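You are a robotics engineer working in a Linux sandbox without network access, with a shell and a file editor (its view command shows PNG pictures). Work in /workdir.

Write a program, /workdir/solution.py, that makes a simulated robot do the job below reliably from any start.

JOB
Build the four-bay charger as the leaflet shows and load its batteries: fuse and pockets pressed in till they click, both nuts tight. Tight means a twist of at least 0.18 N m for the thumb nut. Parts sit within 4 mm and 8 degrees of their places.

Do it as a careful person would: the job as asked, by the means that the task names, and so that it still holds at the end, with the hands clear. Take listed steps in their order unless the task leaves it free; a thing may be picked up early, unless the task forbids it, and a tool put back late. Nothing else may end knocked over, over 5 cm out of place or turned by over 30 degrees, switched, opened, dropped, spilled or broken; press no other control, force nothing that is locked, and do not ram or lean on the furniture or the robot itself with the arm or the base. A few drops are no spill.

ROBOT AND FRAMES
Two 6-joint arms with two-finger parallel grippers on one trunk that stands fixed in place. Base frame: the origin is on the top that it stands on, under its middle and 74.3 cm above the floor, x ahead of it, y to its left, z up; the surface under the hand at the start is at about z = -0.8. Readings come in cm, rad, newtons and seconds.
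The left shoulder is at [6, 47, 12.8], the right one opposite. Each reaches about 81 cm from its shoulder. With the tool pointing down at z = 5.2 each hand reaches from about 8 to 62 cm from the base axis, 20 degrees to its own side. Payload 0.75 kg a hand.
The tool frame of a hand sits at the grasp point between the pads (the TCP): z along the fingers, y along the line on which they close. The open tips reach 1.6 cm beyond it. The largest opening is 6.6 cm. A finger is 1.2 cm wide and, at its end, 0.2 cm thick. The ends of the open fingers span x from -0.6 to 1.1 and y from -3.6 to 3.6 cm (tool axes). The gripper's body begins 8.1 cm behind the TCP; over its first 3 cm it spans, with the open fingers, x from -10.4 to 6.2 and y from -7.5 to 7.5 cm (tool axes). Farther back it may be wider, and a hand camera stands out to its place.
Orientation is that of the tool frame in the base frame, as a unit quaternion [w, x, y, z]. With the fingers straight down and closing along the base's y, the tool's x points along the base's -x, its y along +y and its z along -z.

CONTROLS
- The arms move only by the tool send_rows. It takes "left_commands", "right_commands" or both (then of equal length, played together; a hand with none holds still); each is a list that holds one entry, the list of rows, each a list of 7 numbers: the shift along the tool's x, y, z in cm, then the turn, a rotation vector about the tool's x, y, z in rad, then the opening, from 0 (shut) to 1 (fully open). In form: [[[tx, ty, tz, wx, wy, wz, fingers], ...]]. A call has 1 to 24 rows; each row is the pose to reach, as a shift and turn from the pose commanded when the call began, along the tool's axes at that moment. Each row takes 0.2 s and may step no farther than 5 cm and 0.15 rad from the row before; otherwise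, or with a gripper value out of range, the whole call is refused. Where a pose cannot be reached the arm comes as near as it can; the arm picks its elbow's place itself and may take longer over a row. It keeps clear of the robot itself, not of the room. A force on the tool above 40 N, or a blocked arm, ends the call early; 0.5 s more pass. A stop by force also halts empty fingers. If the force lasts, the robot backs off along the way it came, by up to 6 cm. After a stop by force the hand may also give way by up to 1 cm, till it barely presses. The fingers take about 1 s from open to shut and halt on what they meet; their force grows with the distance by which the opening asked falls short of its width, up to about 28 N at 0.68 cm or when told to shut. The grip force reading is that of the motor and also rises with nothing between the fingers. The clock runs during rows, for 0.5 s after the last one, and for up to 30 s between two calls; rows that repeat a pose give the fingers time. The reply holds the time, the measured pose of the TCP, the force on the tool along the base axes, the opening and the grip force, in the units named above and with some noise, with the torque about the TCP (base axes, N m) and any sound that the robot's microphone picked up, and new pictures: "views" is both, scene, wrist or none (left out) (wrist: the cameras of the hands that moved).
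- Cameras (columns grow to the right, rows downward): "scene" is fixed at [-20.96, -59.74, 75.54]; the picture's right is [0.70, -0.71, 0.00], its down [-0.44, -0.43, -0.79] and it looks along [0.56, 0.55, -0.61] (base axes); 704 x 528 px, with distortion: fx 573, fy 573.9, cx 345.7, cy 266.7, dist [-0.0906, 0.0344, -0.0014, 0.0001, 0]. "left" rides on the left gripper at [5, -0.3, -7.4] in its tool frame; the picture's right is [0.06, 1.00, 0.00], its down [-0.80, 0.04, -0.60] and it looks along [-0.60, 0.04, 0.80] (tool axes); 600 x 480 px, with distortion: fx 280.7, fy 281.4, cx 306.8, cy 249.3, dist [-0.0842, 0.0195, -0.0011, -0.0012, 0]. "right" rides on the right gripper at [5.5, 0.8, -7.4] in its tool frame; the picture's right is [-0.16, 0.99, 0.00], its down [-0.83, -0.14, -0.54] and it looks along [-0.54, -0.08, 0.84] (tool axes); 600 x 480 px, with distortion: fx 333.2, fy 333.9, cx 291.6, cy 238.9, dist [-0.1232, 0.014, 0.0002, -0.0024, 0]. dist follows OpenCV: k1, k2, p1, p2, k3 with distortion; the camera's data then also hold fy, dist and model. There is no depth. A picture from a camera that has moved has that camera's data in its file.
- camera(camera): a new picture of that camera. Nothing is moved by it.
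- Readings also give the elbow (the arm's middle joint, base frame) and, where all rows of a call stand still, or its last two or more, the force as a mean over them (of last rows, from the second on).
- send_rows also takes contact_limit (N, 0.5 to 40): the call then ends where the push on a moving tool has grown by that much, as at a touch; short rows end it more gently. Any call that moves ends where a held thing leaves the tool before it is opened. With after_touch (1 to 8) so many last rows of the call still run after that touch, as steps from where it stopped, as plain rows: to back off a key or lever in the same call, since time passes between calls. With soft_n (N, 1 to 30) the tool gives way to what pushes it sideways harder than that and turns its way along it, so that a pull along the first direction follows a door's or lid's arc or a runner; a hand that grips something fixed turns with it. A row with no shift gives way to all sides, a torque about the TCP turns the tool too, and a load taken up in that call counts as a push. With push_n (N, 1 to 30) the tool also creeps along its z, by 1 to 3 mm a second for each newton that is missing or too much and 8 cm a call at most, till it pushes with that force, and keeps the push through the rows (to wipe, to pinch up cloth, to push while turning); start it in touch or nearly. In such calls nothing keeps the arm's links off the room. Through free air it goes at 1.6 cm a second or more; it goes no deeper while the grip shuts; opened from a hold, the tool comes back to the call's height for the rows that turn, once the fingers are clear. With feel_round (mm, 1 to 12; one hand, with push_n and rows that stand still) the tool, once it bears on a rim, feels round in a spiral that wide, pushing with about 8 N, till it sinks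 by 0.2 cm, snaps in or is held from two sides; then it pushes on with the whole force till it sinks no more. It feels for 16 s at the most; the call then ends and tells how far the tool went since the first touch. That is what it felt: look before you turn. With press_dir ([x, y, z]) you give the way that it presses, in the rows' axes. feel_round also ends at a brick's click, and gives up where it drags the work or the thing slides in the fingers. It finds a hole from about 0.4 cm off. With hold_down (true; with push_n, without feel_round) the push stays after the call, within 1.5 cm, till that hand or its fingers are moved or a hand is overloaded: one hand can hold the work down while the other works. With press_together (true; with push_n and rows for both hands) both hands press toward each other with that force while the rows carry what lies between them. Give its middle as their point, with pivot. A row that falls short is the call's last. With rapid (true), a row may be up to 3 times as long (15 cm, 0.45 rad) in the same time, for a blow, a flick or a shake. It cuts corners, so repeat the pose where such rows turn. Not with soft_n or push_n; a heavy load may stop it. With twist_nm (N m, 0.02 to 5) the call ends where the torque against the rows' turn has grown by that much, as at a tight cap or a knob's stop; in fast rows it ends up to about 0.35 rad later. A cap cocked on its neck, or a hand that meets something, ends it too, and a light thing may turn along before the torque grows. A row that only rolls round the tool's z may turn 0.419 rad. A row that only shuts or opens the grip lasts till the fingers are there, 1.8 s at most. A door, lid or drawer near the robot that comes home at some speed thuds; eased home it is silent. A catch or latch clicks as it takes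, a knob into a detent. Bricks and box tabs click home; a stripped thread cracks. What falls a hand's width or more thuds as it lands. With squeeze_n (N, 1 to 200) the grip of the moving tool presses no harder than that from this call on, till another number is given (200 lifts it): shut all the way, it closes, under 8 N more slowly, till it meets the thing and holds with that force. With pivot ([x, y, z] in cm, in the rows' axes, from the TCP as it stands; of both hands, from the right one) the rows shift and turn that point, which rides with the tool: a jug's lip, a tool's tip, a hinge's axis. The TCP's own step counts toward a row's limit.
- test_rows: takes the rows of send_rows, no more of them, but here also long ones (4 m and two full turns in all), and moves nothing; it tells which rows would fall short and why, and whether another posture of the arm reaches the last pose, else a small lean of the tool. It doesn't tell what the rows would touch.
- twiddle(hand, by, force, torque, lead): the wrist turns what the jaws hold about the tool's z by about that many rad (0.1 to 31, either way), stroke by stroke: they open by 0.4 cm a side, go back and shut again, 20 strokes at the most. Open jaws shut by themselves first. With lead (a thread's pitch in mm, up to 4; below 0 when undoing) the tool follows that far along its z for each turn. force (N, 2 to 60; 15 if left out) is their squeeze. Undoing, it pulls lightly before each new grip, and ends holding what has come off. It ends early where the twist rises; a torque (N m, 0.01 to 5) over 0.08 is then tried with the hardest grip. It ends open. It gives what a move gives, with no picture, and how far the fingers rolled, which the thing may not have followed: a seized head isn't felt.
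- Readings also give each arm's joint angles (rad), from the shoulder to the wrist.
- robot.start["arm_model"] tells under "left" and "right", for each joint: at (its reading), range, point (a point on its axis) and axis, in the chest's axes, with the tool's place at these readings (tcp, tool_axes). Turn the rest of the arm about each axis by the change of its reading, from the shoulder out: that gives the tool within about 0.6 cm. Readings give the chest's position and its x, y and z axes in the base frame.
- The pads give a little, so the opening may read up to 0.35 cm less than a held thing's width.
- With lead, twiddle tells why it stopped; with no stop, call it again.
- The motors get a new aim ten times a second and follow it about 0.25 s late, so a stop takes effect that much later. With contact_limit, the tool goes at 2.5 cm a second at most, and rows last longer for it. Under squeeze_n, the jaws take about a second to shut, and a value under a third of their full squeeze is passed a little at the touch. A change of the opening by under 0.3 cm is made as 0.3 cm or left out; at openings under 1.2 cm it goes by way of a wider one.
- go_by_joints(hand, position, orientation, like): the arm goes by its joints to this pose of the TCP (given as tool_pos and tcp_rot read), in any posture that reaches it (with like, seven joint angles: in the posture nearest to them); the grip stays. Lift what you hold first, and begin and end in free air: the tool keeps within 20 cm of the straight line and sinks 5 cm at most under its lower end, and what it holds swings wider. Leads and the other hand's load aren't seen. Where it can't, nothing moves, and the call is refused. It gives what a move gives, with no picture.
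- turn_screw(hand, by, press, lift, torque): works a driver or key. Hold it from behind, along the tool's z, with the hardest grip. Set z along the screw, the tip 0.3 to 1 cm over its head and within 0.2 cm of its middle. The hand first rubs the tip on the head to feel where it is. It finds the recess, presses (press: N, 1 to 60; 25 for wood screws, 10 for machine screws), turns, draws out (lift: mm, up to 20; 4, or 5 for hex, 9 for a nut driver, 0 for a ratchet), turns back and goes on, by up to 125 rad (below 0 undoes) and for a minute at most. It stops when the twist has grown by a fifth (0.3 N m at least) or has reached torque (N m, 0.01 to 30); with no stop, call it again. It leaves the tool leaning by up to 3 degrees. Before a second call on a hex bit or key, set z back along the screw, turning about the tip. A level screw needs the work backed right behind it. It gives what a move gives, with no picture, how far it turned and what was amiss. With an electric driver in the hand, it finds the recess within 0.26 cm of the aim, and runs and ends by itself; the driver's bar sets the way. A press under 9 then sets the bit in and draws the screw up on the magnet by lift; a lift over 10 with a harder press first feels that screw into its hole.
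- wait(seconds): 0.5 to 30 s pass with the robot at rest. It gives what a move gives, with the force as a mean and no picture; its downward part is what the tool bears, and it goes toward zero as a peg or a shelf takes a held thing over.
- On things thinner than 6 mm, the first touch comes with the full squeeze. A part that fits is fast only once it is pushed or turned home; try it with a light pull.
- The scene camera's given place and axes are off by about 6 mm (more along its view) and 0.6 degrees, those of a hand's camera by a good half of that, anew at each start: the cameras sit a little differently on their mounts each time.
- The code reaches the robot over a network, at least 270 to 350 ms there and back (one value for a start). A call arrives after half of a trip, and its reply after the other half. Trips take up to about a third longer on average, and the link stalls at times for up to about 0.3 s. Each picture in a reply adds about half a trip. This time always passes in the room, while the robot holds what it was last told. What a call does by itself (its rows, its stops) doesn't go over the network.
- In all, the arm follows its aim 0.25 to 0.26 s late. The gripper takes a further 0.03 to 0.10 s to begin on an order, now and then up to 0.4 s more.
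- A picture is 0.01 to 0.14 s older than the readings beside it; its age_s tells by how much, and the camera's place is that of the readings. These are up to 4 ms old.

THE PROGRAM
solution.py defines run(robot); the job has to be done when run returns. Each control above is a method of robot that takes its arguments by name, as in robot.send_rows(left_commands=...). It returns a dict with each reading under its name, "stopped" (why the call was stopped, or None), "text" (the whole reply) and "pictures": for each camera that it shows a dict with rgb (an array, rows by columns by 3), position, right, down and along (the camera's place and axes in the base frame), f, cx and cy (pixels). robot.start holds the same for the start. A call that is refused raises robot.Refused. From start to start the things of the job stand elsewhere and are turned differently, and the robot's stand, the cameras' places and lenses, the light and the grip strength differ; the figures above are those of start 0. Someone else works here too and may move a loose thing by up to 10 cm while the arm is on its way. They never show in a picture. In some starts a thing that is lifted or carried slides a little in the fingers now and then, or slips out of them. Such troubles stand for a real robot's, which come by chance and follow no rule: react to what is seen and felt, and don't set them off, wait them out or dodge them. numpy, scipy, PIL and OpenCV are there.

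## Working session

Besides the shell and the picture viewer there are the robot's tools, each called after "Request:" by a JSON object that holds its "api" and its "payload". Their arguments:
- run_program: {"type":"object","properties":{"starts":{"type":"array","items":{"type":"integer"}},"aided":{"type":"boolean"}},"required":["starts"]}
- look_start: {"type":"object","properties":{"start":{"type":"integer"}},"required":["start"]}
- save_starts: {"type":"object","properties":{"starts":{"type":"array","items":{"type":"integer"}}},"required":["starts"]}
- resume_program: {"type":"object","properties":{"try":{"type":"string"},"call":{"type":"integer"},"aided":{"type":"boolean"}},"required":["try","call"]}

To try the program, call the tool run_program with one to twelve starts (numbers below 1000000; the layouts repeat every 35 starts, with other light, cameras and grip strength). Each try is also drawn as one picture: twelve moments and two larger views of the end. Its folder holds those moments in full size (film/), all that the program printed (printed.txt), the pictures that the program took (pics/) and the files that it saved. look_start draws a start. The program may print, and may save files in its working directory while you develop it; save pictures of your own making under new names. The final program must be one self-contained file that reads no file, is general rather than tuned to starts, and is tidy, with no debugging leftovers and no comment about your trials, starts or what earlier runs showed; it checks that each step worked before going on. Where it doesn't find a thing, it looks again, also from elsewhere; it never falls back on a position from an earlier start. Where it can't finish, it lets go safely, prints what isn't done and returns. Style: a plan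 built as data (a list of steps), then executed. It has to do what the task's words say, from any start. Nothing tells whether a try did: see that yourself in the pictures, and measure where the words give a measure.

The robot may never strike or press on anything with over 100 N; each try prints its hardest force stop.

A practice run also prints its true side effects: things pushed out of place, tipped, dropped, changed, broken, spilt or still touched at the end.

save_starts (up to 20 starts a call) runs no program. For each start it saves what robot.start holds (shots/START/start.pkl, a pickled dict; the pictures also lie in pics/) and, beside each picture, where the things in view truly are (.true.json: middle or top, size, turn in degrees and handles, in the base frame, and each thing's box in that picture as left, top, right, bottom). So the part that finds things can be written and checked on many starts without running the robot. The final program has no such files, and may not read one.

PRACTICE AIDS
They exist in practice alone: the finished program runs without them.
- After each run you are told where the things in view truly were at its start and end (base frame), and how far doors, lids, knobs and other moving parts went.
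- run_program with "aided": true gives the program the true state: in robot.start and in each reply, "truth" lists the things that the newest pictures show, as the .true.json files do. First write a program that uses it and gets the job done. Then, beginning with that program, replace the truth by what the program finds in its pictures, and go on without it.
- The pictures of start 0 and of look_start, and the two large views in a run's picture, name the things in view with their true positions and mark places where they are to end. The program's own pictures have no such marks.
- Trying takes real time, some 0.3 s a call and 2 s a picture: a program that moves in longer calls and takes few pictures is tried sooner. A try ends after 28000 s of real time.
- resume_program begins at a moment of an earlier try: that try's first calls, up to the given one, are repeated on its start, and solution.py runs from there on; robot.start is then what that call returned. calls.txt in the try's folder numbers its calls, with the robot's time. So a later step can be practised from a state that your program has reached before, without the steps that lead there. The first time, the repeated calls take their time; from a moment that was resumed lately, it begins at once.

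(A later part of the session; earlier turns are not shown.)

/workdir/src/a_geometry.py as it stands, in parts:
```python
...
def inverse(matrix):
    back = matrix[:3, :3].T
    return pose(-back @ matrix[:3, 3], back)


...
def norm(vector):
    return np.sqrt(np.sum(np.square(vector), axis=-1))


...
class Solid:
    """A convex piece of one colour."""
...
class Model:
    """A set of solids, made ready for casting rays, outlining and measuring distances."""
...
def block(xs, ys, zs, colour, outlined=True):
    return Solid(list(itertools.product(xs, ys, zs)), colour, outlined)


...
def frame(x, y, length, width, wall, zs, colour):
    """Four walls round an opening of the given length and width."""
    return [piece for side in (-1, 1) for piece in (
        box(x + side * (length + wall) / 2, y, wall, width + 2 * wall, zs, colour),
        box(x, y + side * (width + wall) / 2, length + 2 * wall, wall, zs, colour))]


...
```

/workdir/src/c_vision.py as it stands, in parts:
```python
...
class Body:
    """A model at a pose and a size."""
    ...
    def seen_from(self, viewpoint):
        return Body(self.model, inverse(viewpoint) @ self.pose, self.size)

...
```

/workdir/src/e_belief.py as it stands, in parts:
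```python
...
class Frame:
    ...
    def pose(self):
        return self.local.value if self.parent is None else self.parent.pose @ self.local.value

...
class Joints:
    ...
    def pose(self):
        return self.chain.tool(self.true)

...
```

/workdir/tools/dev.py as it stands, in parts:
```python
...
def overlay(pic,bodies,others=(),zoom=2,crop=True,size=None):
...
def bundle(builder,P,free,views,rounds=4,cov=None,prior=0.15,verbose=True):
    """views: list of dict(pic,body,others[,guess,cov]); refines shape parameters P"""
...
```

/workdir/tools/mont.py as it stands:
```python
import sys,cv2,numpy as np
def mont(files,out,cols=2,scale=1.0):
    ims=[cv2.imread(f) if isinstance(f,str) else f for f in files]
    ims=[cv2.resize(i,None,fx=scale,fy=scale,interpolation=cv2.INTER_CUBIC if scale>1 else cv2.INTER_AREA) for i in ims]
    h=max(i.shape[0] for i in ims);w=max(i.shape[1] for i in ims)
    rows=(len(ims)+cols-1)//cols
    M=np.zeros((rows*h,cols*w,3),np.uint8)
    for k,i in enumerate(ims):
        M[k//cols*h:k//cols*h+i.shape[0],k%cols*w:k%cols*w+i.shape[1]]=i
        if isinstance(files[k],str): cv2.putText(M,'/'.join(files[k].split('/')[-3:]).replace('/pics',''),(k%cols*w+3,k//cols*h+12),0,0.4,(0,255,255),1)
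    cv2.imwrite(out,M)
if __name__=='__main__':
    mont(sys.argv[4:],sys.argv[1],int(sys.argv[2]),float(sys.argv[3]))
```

View /workdir/tmp/a.png

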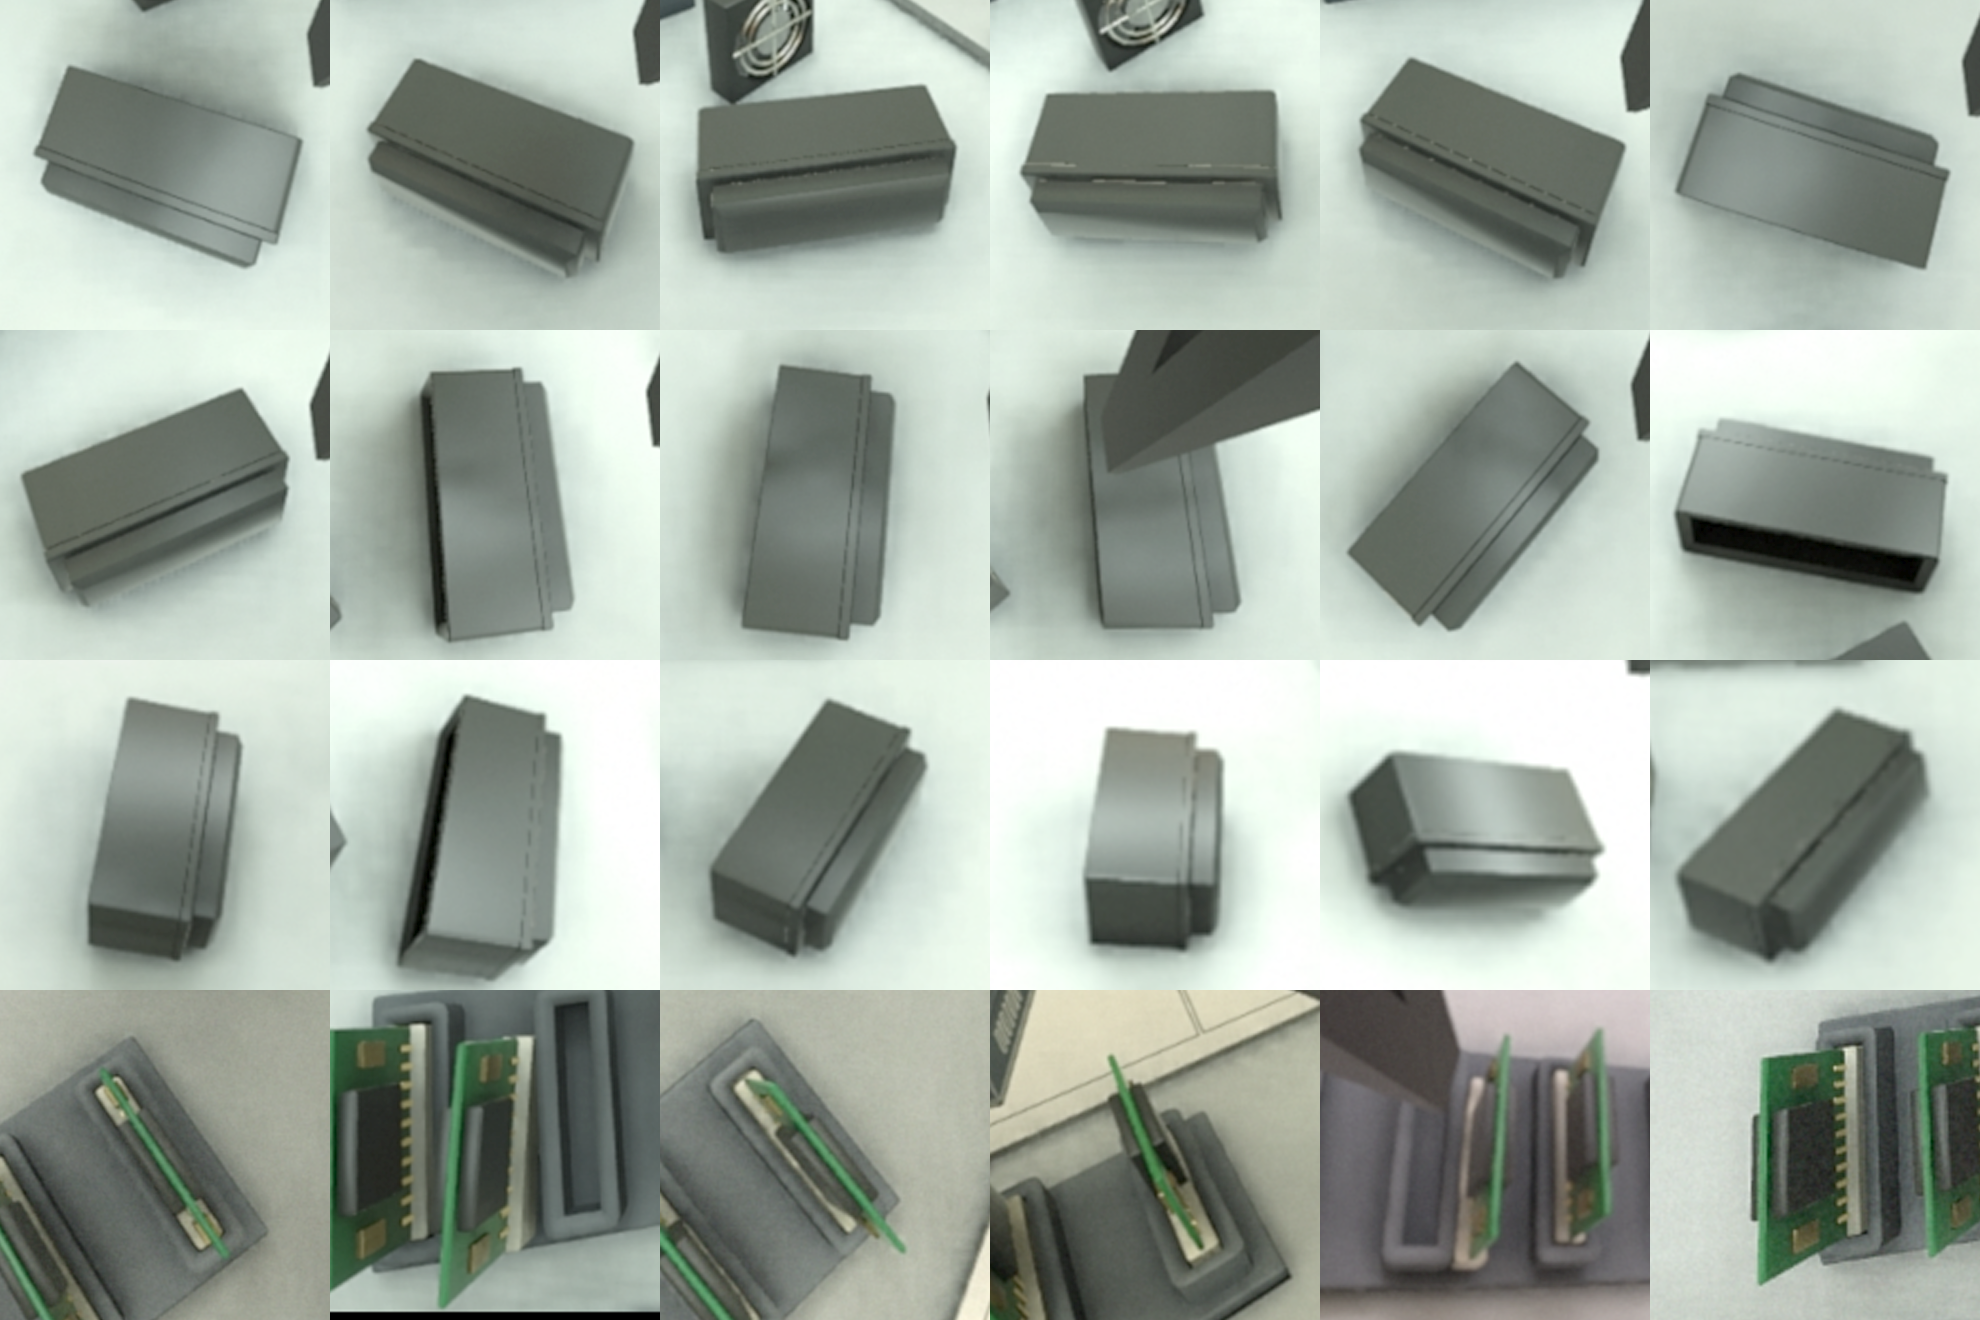

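View /workdir/tmp/b.png

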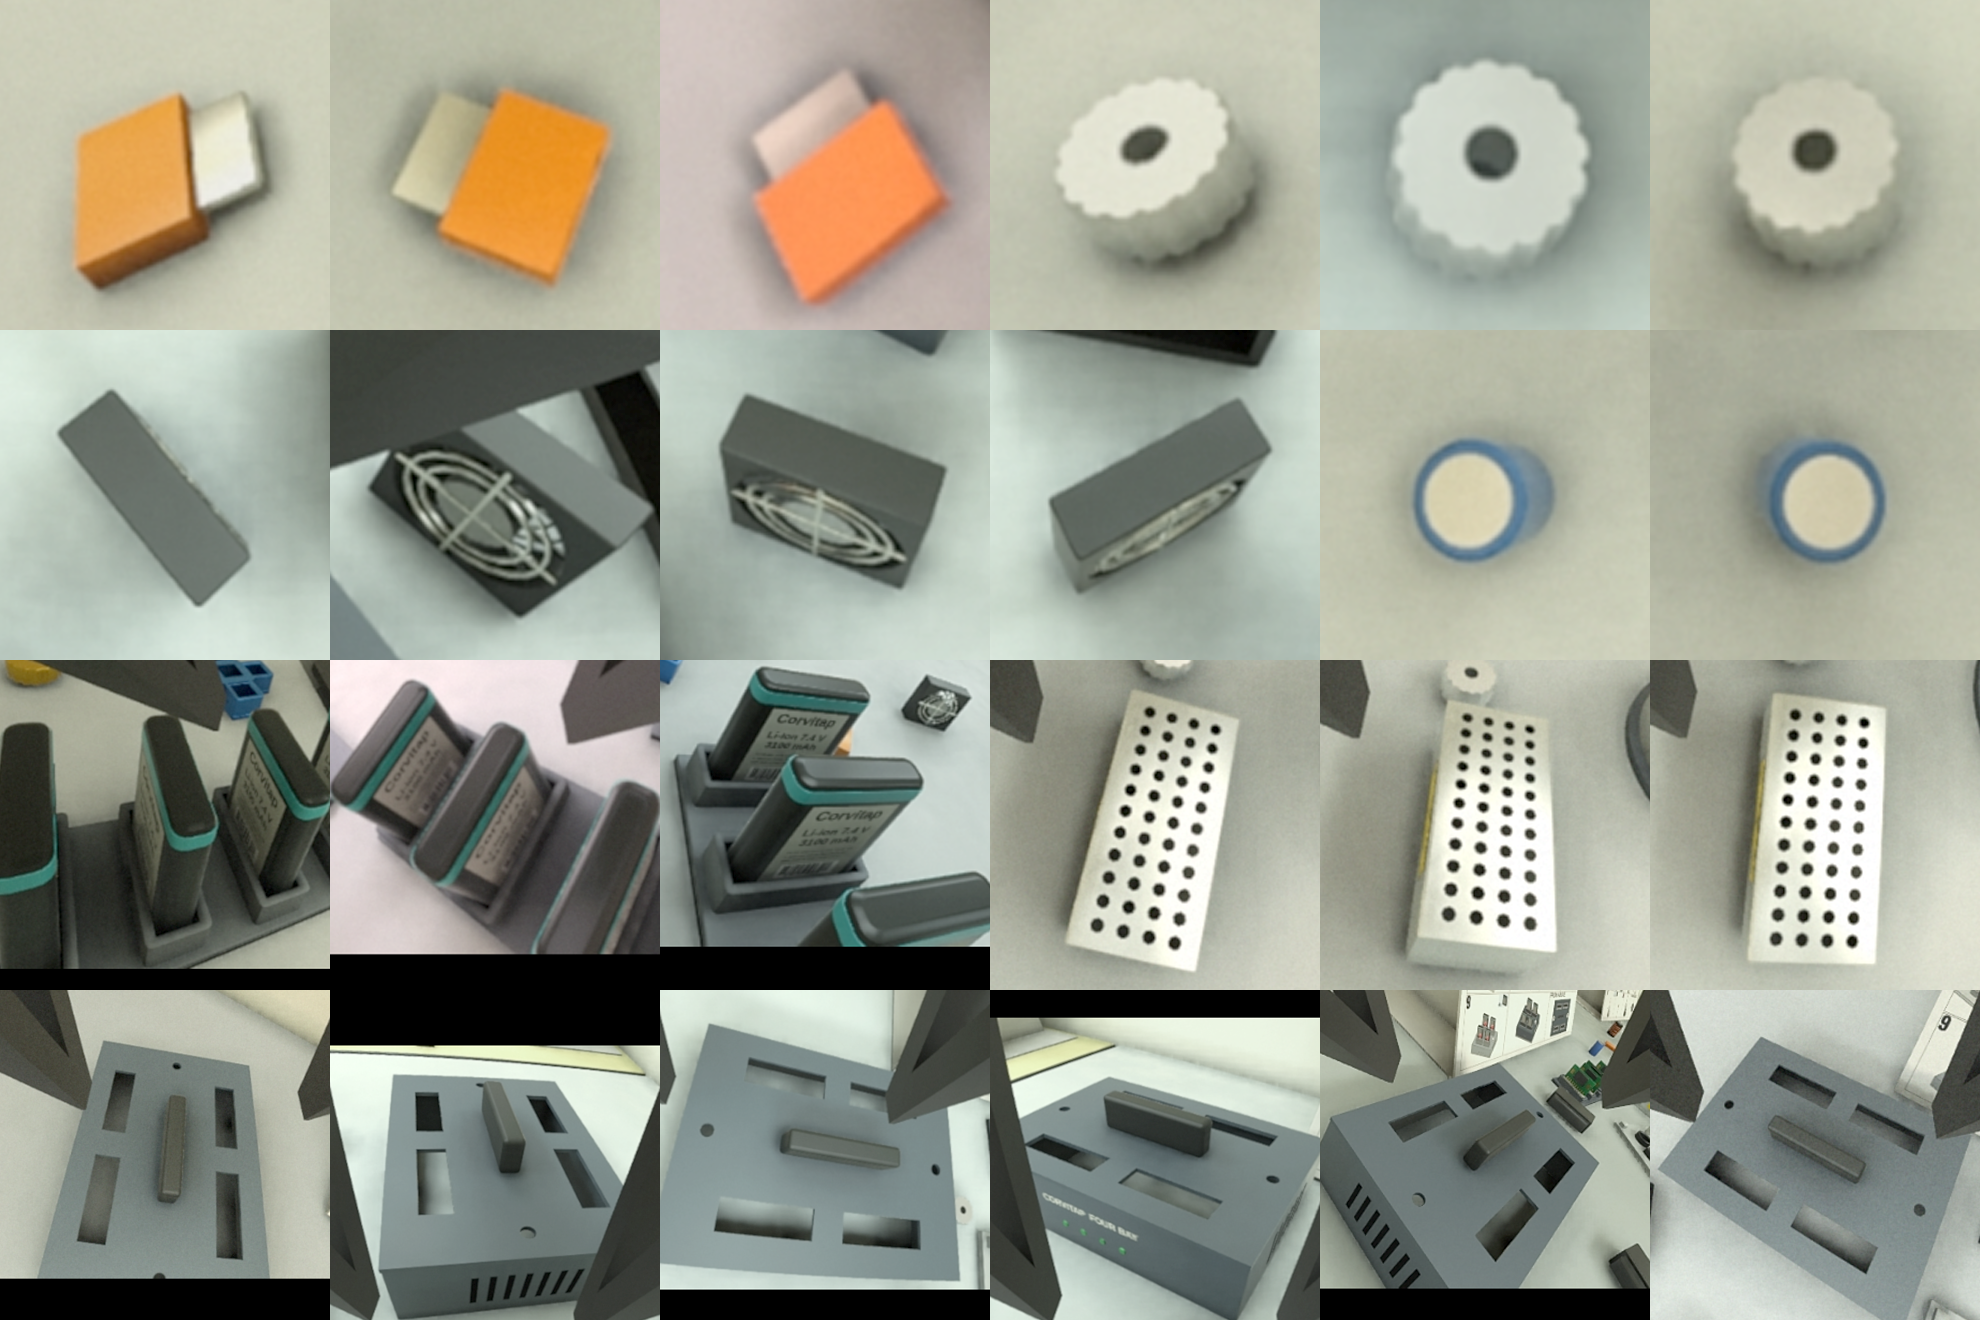

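```bash
cd /workdir; cat > tools/m_parts.py <<'E'
from dev import *
C=pickle.load(open('tmp/cal.pkl','rb'))
GREEN,IVORY,ORANGE,BLUE,TEAL,YELLOW,WHITE,GREY=(35,95,45),(185,180,155),(235,130,30),(45,80,145),(40,140,135),(190,160,50),(215,215,215),(70,72,78)
FIN=Model([Solid([(x,s*(y+3.3),z) for x,y,z in [(-.21,0,1.65),(.78,0,1.65),(-.21,.16,1.65),(.78,.16,1.65),(3,.6,-5),(-2.6,.67,-5),(2.2,3.1,-5),(-2.6,3.1,-5),(-2.6,.8,-8),(-2.6,3,-8)]],BLACK,False) for s in(-1,1)])
def G(P): return type('o',(),P)
def loft(x,y,rings,colour,outlined=True): return Solid([(x+a*l/2,y+b*w/2,z) for l,w,z in rings for a in(-1,1) for b in(-1,1)],colour,outlined)
def rounded(rings,r,colour): return Solid([(a*(l/2-r+r*math.cos(t)),b*(w/2-r+r*math.sin(t)),z) for l,w,z in rings for a in(-1,1) for b in(-1,1) for t in np.linspace(0,math.pi/2,3)],colour)
def pocket(P):
    g=G(P);return [loft(0,0,[(g.fl-2*g.c,g.fw-2*g.c,0),(g.fl,g.fw,g.cz),(g.fl,g.fw,g.fh)],BLACK),box(0,0,g.gl,g.gw,(g.fh,g.gh),BLACK)]+frame(0,0,g.l-2*g.t,g.w-2*g.t,g.t,(g.gh,g.h),BLACK)
def card(P):
    g=G(P);return [box(0,0,g.cw,g.cl,(0,g.ch),IVORY),box(0,0,g.t,g.l,(g.ch,4),GREEN),box(0,0,g.kw,g.kl,(g.k0,g.k1),BLACK)]
def fuse(P):
    g=G(P);return [box(0,0,g.bw,g.bl,(0,g.bh),METAL),box(0,0,g.w,g.l,(g.bh,g.h),ORANGE)]
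def nut(P):
    g=G(P);return [rod(0,0,g.d,(0,g.h),WHITE),rod(0,0,g.b,(-.005,g.h+.005),BLACK)]
def fan(P):
    g=G(P);return [box(0,0,g.t,g.l,(0,g.h),BLACK)]
def cap(P):
    g=G(P);return [rod(0,0,g.d,(0,g.h),BLUE),rod(0,0,g.b,(3,g.h2),WHITE)]
def psu(P):
    g=G(P);return [box(0,0,g.l,g.w,(0,g.h),METAL),box(0,0,g.yl,g.w+.01,(g.y0,g.y1),YELLOW)]+[box(i*g.px,j*g.py,g.d,g.d,(3.3,g.h+.005),BLACK) for i in range(-5,6) for j in(-1.5,-.5,.5,1.5)]
def pack(P):
    g=G(P);return [rounded([(g.l,g.w,0),(g.l,g.w,7.4-g.c),(g.l-2*g.c,g.w-2*g.c,7.4)],g.r,BLACK),rounded([(g.bl,g.bw,g.b0),(g.bl,g.bw,g.b1)],g.r,TEAL),block((-g.ll,g.ll),(-g.w/2-.01,0),(g.l0,g.l1),(130,130,125))]
def cover(P):
    g=G(P);zs=(g.h-g.t,g.h);S=frame(0,0,20.4,14.4,.3,(0,g.h),SLATE)
    ya,yb,xa,xb=g.y-g.w/2,g.y+g.w/2,g.x-g.l/2,g.x+g.l/2
    for ys in((-7.5,-yb),(-ya,ya),(yb,7.5)):S.append(block((-10.5,10.5),ys,zs,SLATE))
    for xs in((-10.5,-xb),(-xa,xa),(xb,10.5)):S.append(block(xs,(-7.5,7.5),zs,SLATE))
    S+=[rod(s*g.sx,0,g.d,(g.h-.1,g.h+.005),BLACK) for s in(-1,1)]
    return S+[loft(0,0,[(g.hl,g.hw,g.h),(g.hl,g.hw,7.7-g.c),(g.hl-2*g.c,g.hw-2*g.c,7.7)],BLACK),box(0,0,20.4,14.4,(0,.01),SLATE,False)]
SPEC={'battery pocket':(pocket,dict(fl=6,fw=1.6,c=.15,cz=.15,fh=.8,gl=6.78,gw=2.32,gh=1.,l=6.62,w=2.16,t=.25,h=3.44),['gl']),
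'circuit card':(card,dict(cw=.7,cl=4.6,ch=1.2,t=.16,l=4.6,kw=.8,kl=2.2,k0=2,k1=3.7),['l']),
'fuse':(fuse,dict(bw=.3,bl=2.1,bh=1.2,w=.9,l=2.9,h=3.38),['l']),
'thumb nut':(nut,dict(d=2.35,h=1.6,b=.64),['h']),'cooling fan':(fan,dict(t=1.2,l=4,h=4),['l']),
'capacitor':(cap,dict(d=2,h=3.45,b=1.6,h2=3.5),['d','h2']),
'power supply':(psu,dict(l=8.4,w=4,h=3.4,yl=4,y0=1.1,y1=2.3,px=.72,py=.8,d=.33),['l']),
'training pack':(pack,dict(l=5.9,w=1.44,c=.15,r=.4,bl=5.95,bw=1.49,b0=6.4,b1=7.,ll=2.2,l0=1.5,l1=6.),['bl']),
'charger cover':(cover,dict(h=5.3,t=.3,y=4.2,w=1.76,x=4,l=6.16,sx=8.8,d=.75,hl=6.4,hw=1.2,c=.1),['sx'])}
def views(name,M):
    V=[]
    for c in C:
        tz=[x for x in c['things'] if x['name']=='charger chassis'][0]['foot_top_z'][0];s=c['size']
        def place(t,M,k=0):
            R=rot(Z*(t['yaw']+90*k)*DEG)
            if t['tilt']>45: R=R@rot((Y if t['name']=='fuse' else X)*90*DEG)
            return Body(M,pose(np.array(t['centre'])+[*c['shift'],c['table']-tz]-R@M.middle*s,R),s)
        for t in c['things']:
            if t['name']!=name:continue
            best=None
            for k in (range(4) if t['tilt']>45 else [0]):
                W=[]
                for v in c['V']:
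                    b=place(t,M,k).seen_from(v['cam'])
                    if v['tag']!=name or norm(b.middle)>32:continue
                    oth=[Body(FIN,inverse(v['mount']))]+[place(u,M).seen_from(v['cam']) for u in c['things'] if u['name']==name and u is not t and u['tilt']<45]
                    if 'card' in name: oth+=[Body(Model([box(0,0,5,6.5,(-.6,0),GREY)]+frame(0,0,.9,4.8,.4,(0,.8),GREY)),b.pose,s)]
                    if 'pack' in name: oth+=[Body(Model([box(0,0,8,6,(-.6,0),GREY)]+frame(0,0,6.1,1.6,.4,(0,1.6),GREY)),b.pose,s)]
                    f=fit(v['pic'],b,np.diag([.4]*3+[.01]*3+[0])**2,oth)
                    if f.points>40:W.append(dict(pic=v['pic'],body=f.body,others=oth,match=f.match,n=f.points))
                    v['pic'].layers={}
                if W and(best is None or sum(w['match'] for w in W)>sum(w['match'] for w in best)):best=W;bk=k
            if best:
                V+=best
                if t['tilt']>45:print('k',bk,end=' ')
    return V
if __name__=='__main__':
    ims=[]
    for name in sys.argv[1:] or SPEC:
        b,P,fixed=SPEC[name];V=views(name,Model(b(P)));V=sorted(V,key=lambda v:-v['n'])[:24]
        print(name,len(V))
        bundle(b,P,[k for k in P if k not in fixed],V,7,np.diag([.2]*3+[.004]*3+[0])**2,prior=.25,verbose=False)
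        print('  ',np.sort([v['match'] for v in V])[::2])
        ims+=[overlay(v['pic'],[v['body']],v['others'],size=390) for v in (V[0],V[3])]
        for v in V:v['pic'].layers={}
    mont(ims,'tmp/a.png',5)
E
export OMP_NUM_THREADS=1; time python3 tools/m_parts.py
```

```text
k 0 k 0 k 0 battery pocket 20
fl=6.032(12), fw=1.747(18), c=0.189(16), cz=0.195(15), fh=0.821(11), gw=2.299(20), gh=1.027(15), l=6.715(10), w=2.244(13), t=0.097(28), h=3.415(11)
   [0.59 0.64 0.66 0.7  0.74 0.74 0.75 0.76 0.77 0.84]
circuit card 24
cw=0.723(11), cl=4.600(11), ch=1.140(16), t=0.139(6), kw=0.782(7), kl=2.191(8), k0=2.076(17), k1=3.798(11)
   [0.58 0.6  0.66 0.67 0.68 0.69 0.69 0.7  0.7  0.72 0.74 0.76]
k 2 k 2 k 2 k 2 fuse 20
bw=0.015(37), bl=2.209(12), bh=1.178(9), w=0.752(25), h=3.356(11)
   [0.7  0.72 0.73 0.77 0.78 0.79 0.8  0.81 0.82 0.83]
thumb nut 17
d=2.343(8), b=0.633(5)
   [0.56 0.69 0.7  0.72 0.75 0.79 0.85 0.87 0.93]
cooling fan 20
t=1.194(7), h=4.035(26)
   [0.54 0.59 0.62 0.65 0.68 0.7  0.75 0.78 0.8  0.83]
capacitor 15
h=3.435(10), b=1.542(6)
   [0.69 0.71 0.76 0.8  0.8  0.81 0.83 0.83]
power supply 20
w=3.997(9), h=3.300(2), yl=4.048(46), y0=1.090(89), y1=2.645(57), px=0.703(1), py=0.802(1), d=0.335(1)
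   [0.77 0.79 0.83 0.84 0.85 0.85 0.87 0.87 0.89 0.9 ]
training pack 24
l=5.904(16), w=1.462(10), c=0.249(37), r=0.438(13), bw=1.495(15), b0=6.461(36), b1=6.947(48), ll=2.063(8), l0=1.826(54), l1=6.195(41)
   [0.32 0.47 0.51 0.55 0.57 0.58 0.59 0.61 0.63 0.65 0.67 0.73]
charger cover 20
h=5.280(17), t=0.013(13), y=4.373(6), w=1.215(13), x=4.097(5), l=6.085(10), d=0.838(6), hl=6.606(34), hw=1.271(14), c=0.184(26)
   [0.61 0.67 0.69 0.7  0.72 0.74 0.74 0.74 0.75 0.76]
real	0m53.317s
user	0m52.603s
sys	0m0.720s
```

View /workdir/tmp/a.png

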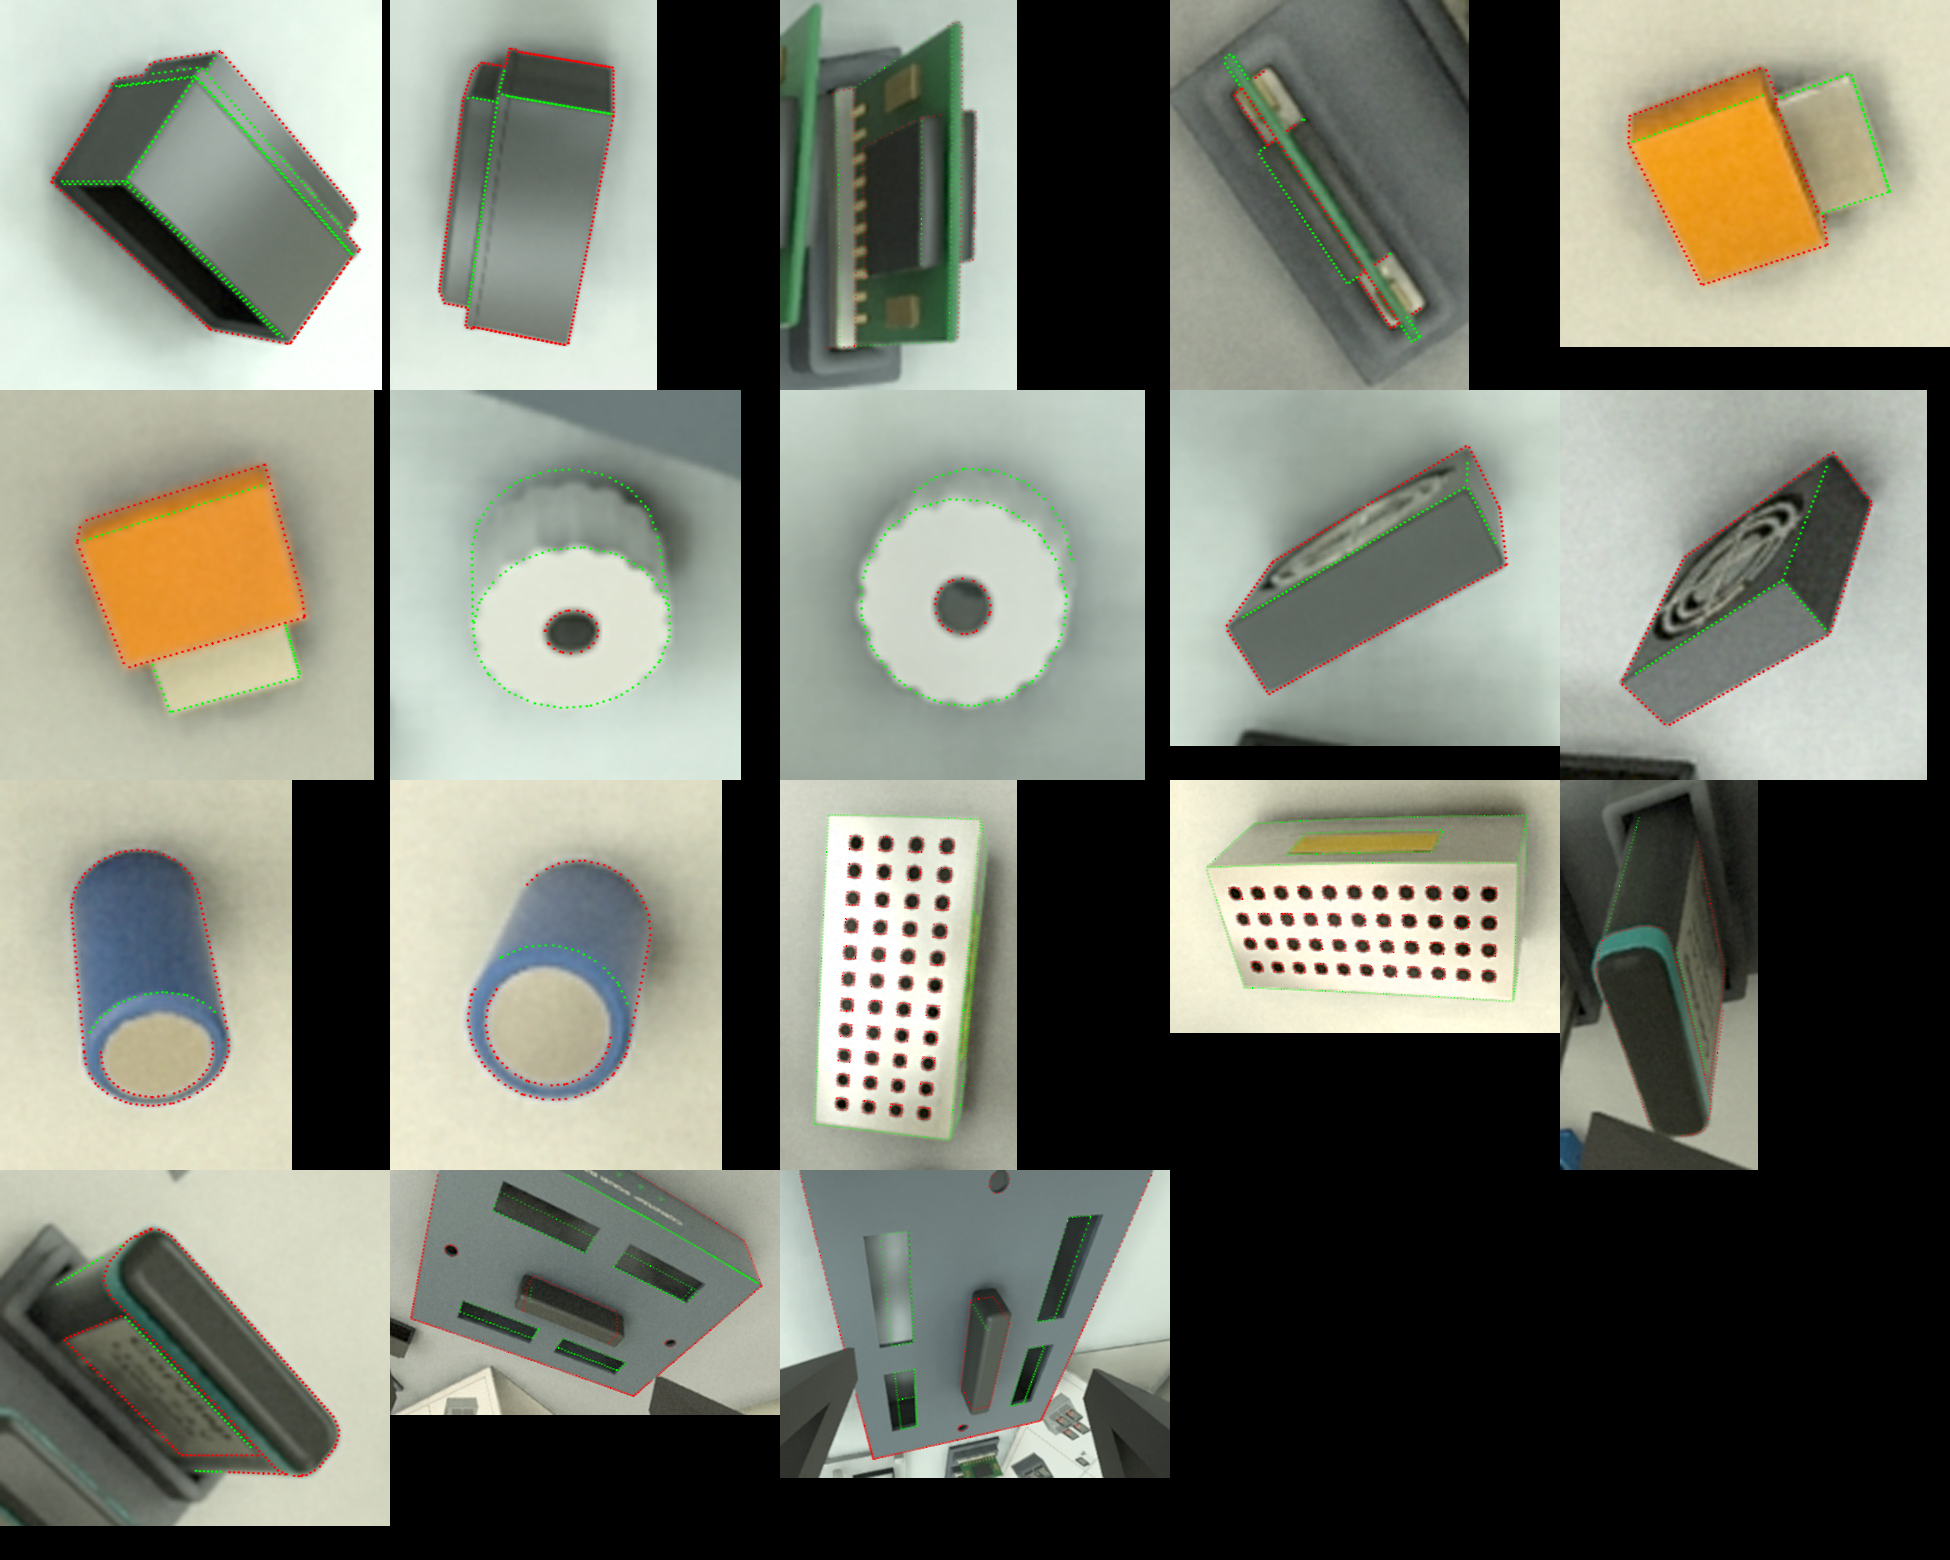

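```bash
cd /workdir && ls -la . src tools tmp runs | head -120 && wc -l src/* tools/*.py
```

```text
.:
total 44
drwxr-xr-x  9 agent agent 4096 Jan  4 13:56 .
drwxr-xr-x 22 root  root  4096 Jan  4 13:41 ..
drwxr-xr-x  2 agent agent 4096 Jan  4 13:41 pics
drwxr-xr-x 12 agent agent 4096 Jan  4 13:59 runs
drwxr-xr-x 22 agent agent 4096 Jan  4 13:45 shots
-rw-r--r--  1 agent agent 1772 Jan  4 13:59 solution.py
drwxr-xr-x  2 agent agent 4096 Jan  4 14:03 src
drwxr-xr-x  3 agent agent 4096 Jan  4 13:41 start0
drwxr-xr-x  2 agent agent 4096 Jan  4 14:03 tmp
drwxr-xr-x  3 agent agent 4096 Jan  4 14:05 tools

runs:
total 48
drwxr-xr-x 12 agent agent 4096 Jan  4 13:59 .
drwxr-xr-x  9 agent agent 4096 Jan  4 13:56 ..
drwxr-xr-x  3 agent agent 4096 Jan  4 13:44 002_start1
drwxr-xr-x  4 agent agent 4096 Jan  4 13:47 004_start7
drwxr-xr-x  4 agent agent 4096 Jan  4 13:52 005_start10
drwxr-xr-x  4 agent agent 4096 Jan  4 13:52 005_start2
drwxr-xr-x  4 agent agent 4096 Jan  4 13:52 005_start4
drwxr-xr-x  4 agent agent 4096 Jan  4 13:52 005_start5
drwxr-xr-x  4 agent agent 4096 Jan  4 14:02 006_start11
drwxr-xr-x  4 agent agent 4096 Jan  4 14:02 006_start3
drwxr-xr-x  4 agent agent 4096 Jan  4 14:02 006_start5
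drwxr-xr-x  4 agent agent 4096 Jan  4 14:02 006_start9

src:
total 48
drwxr-xr-x 2 agent agent  4096 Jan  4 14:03 .
drwxr-xr-x 9 agent agent  4096 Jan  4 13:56 ..
-rw-r--r-- 1 agent agent  7648 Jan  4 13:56 a_geometry.py
-rw-r--r-- 1 agent agent  1168 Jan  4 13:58 b_models.py
-rw-r--r-- 1 agent agent 12160 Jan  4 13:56 c_vision.py
-rw-r--r-- 1 agent agent  4428 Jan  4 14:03 d_chain.py
-rw-r--r-- 1 agent agent  5719 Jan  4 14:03 e_belief.py

tmp:
total 463552
drwxr-xr-x 2 agent agent      4096 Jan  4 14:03 .
drwxr-xr-x 9 agent agent      4096 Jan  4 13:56 ..
-rw-r--r-- 1 agent agent   2342667 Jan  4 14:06 a.png
-rw-r--r-- 1 agent agent   2752968 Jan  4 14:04 b.png
-rw-r--r-- 1 agent agent   3304219 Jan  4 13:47 c.png
-rw-r--r-- 1 agent agent 251290598 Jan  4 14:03 cal.pkl
-rw-r--r-- 1 agent agent      1066 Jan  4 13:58 chP.pkl
-rw-r--r-- 1 agent agent 214693880 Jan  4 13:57 chv.pkl
-rw-r--r-- 1 agent agent    263378 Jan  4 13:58 kin.pkl

tools:
total 56
drwxr-xr-x 3 agent agent 4096 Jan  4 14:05 .
drwxr-xr-x 9 agent agent 4096 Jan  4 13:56 ..
drwxr-xr-x 2 agent agent 4096 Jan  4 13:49 __pycache__
-rw-r--r-- 1 agent agent 3204 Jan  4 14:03 calib.py
-rw-r--r-- 1 agent agent 2839 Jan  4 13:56 dev.py
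-rw-r--r-- 1 agent agent 3399 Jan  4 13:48 ex.py
-rw-r--r-- 1 agent agent  522 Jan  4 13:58 kin_data.py
-rw-r--r-- 1 agent agent 2517 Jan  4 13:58 kin_fit.py
-rw-r--r-- 1 agent agent 2538 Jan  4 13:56 m_chassis.py
-rw-r--r-- 1 agent agent 1412 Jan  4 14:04 m_crop.py
-rw-r--r-- 1 agent agent 1951 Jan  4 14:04 m_finger.py
-rw-r--r-- 1 agent agent 5253 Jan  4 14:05 m_parts.py
-rw-r--r-- 1 agent agent  771 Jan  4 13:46 mont.py
  196 src/a_geometry.py
   24 src/b_models.py
  246 src/c_vision.py
   84 src/d_chain.py
  139 src/e_belief.py
   43 tools/calib.py
   52 tools/dev.py
   67 tools/ex.py
    8 tools/kin_data.py
   36 tools/kin_fit.py
   39 tools/m_chassis.py
   25 tools/m_crop.py
   33 tools/m_finger.py
   75 tools/m_parts.py
   13 tools/mont.py
 1080 total
```

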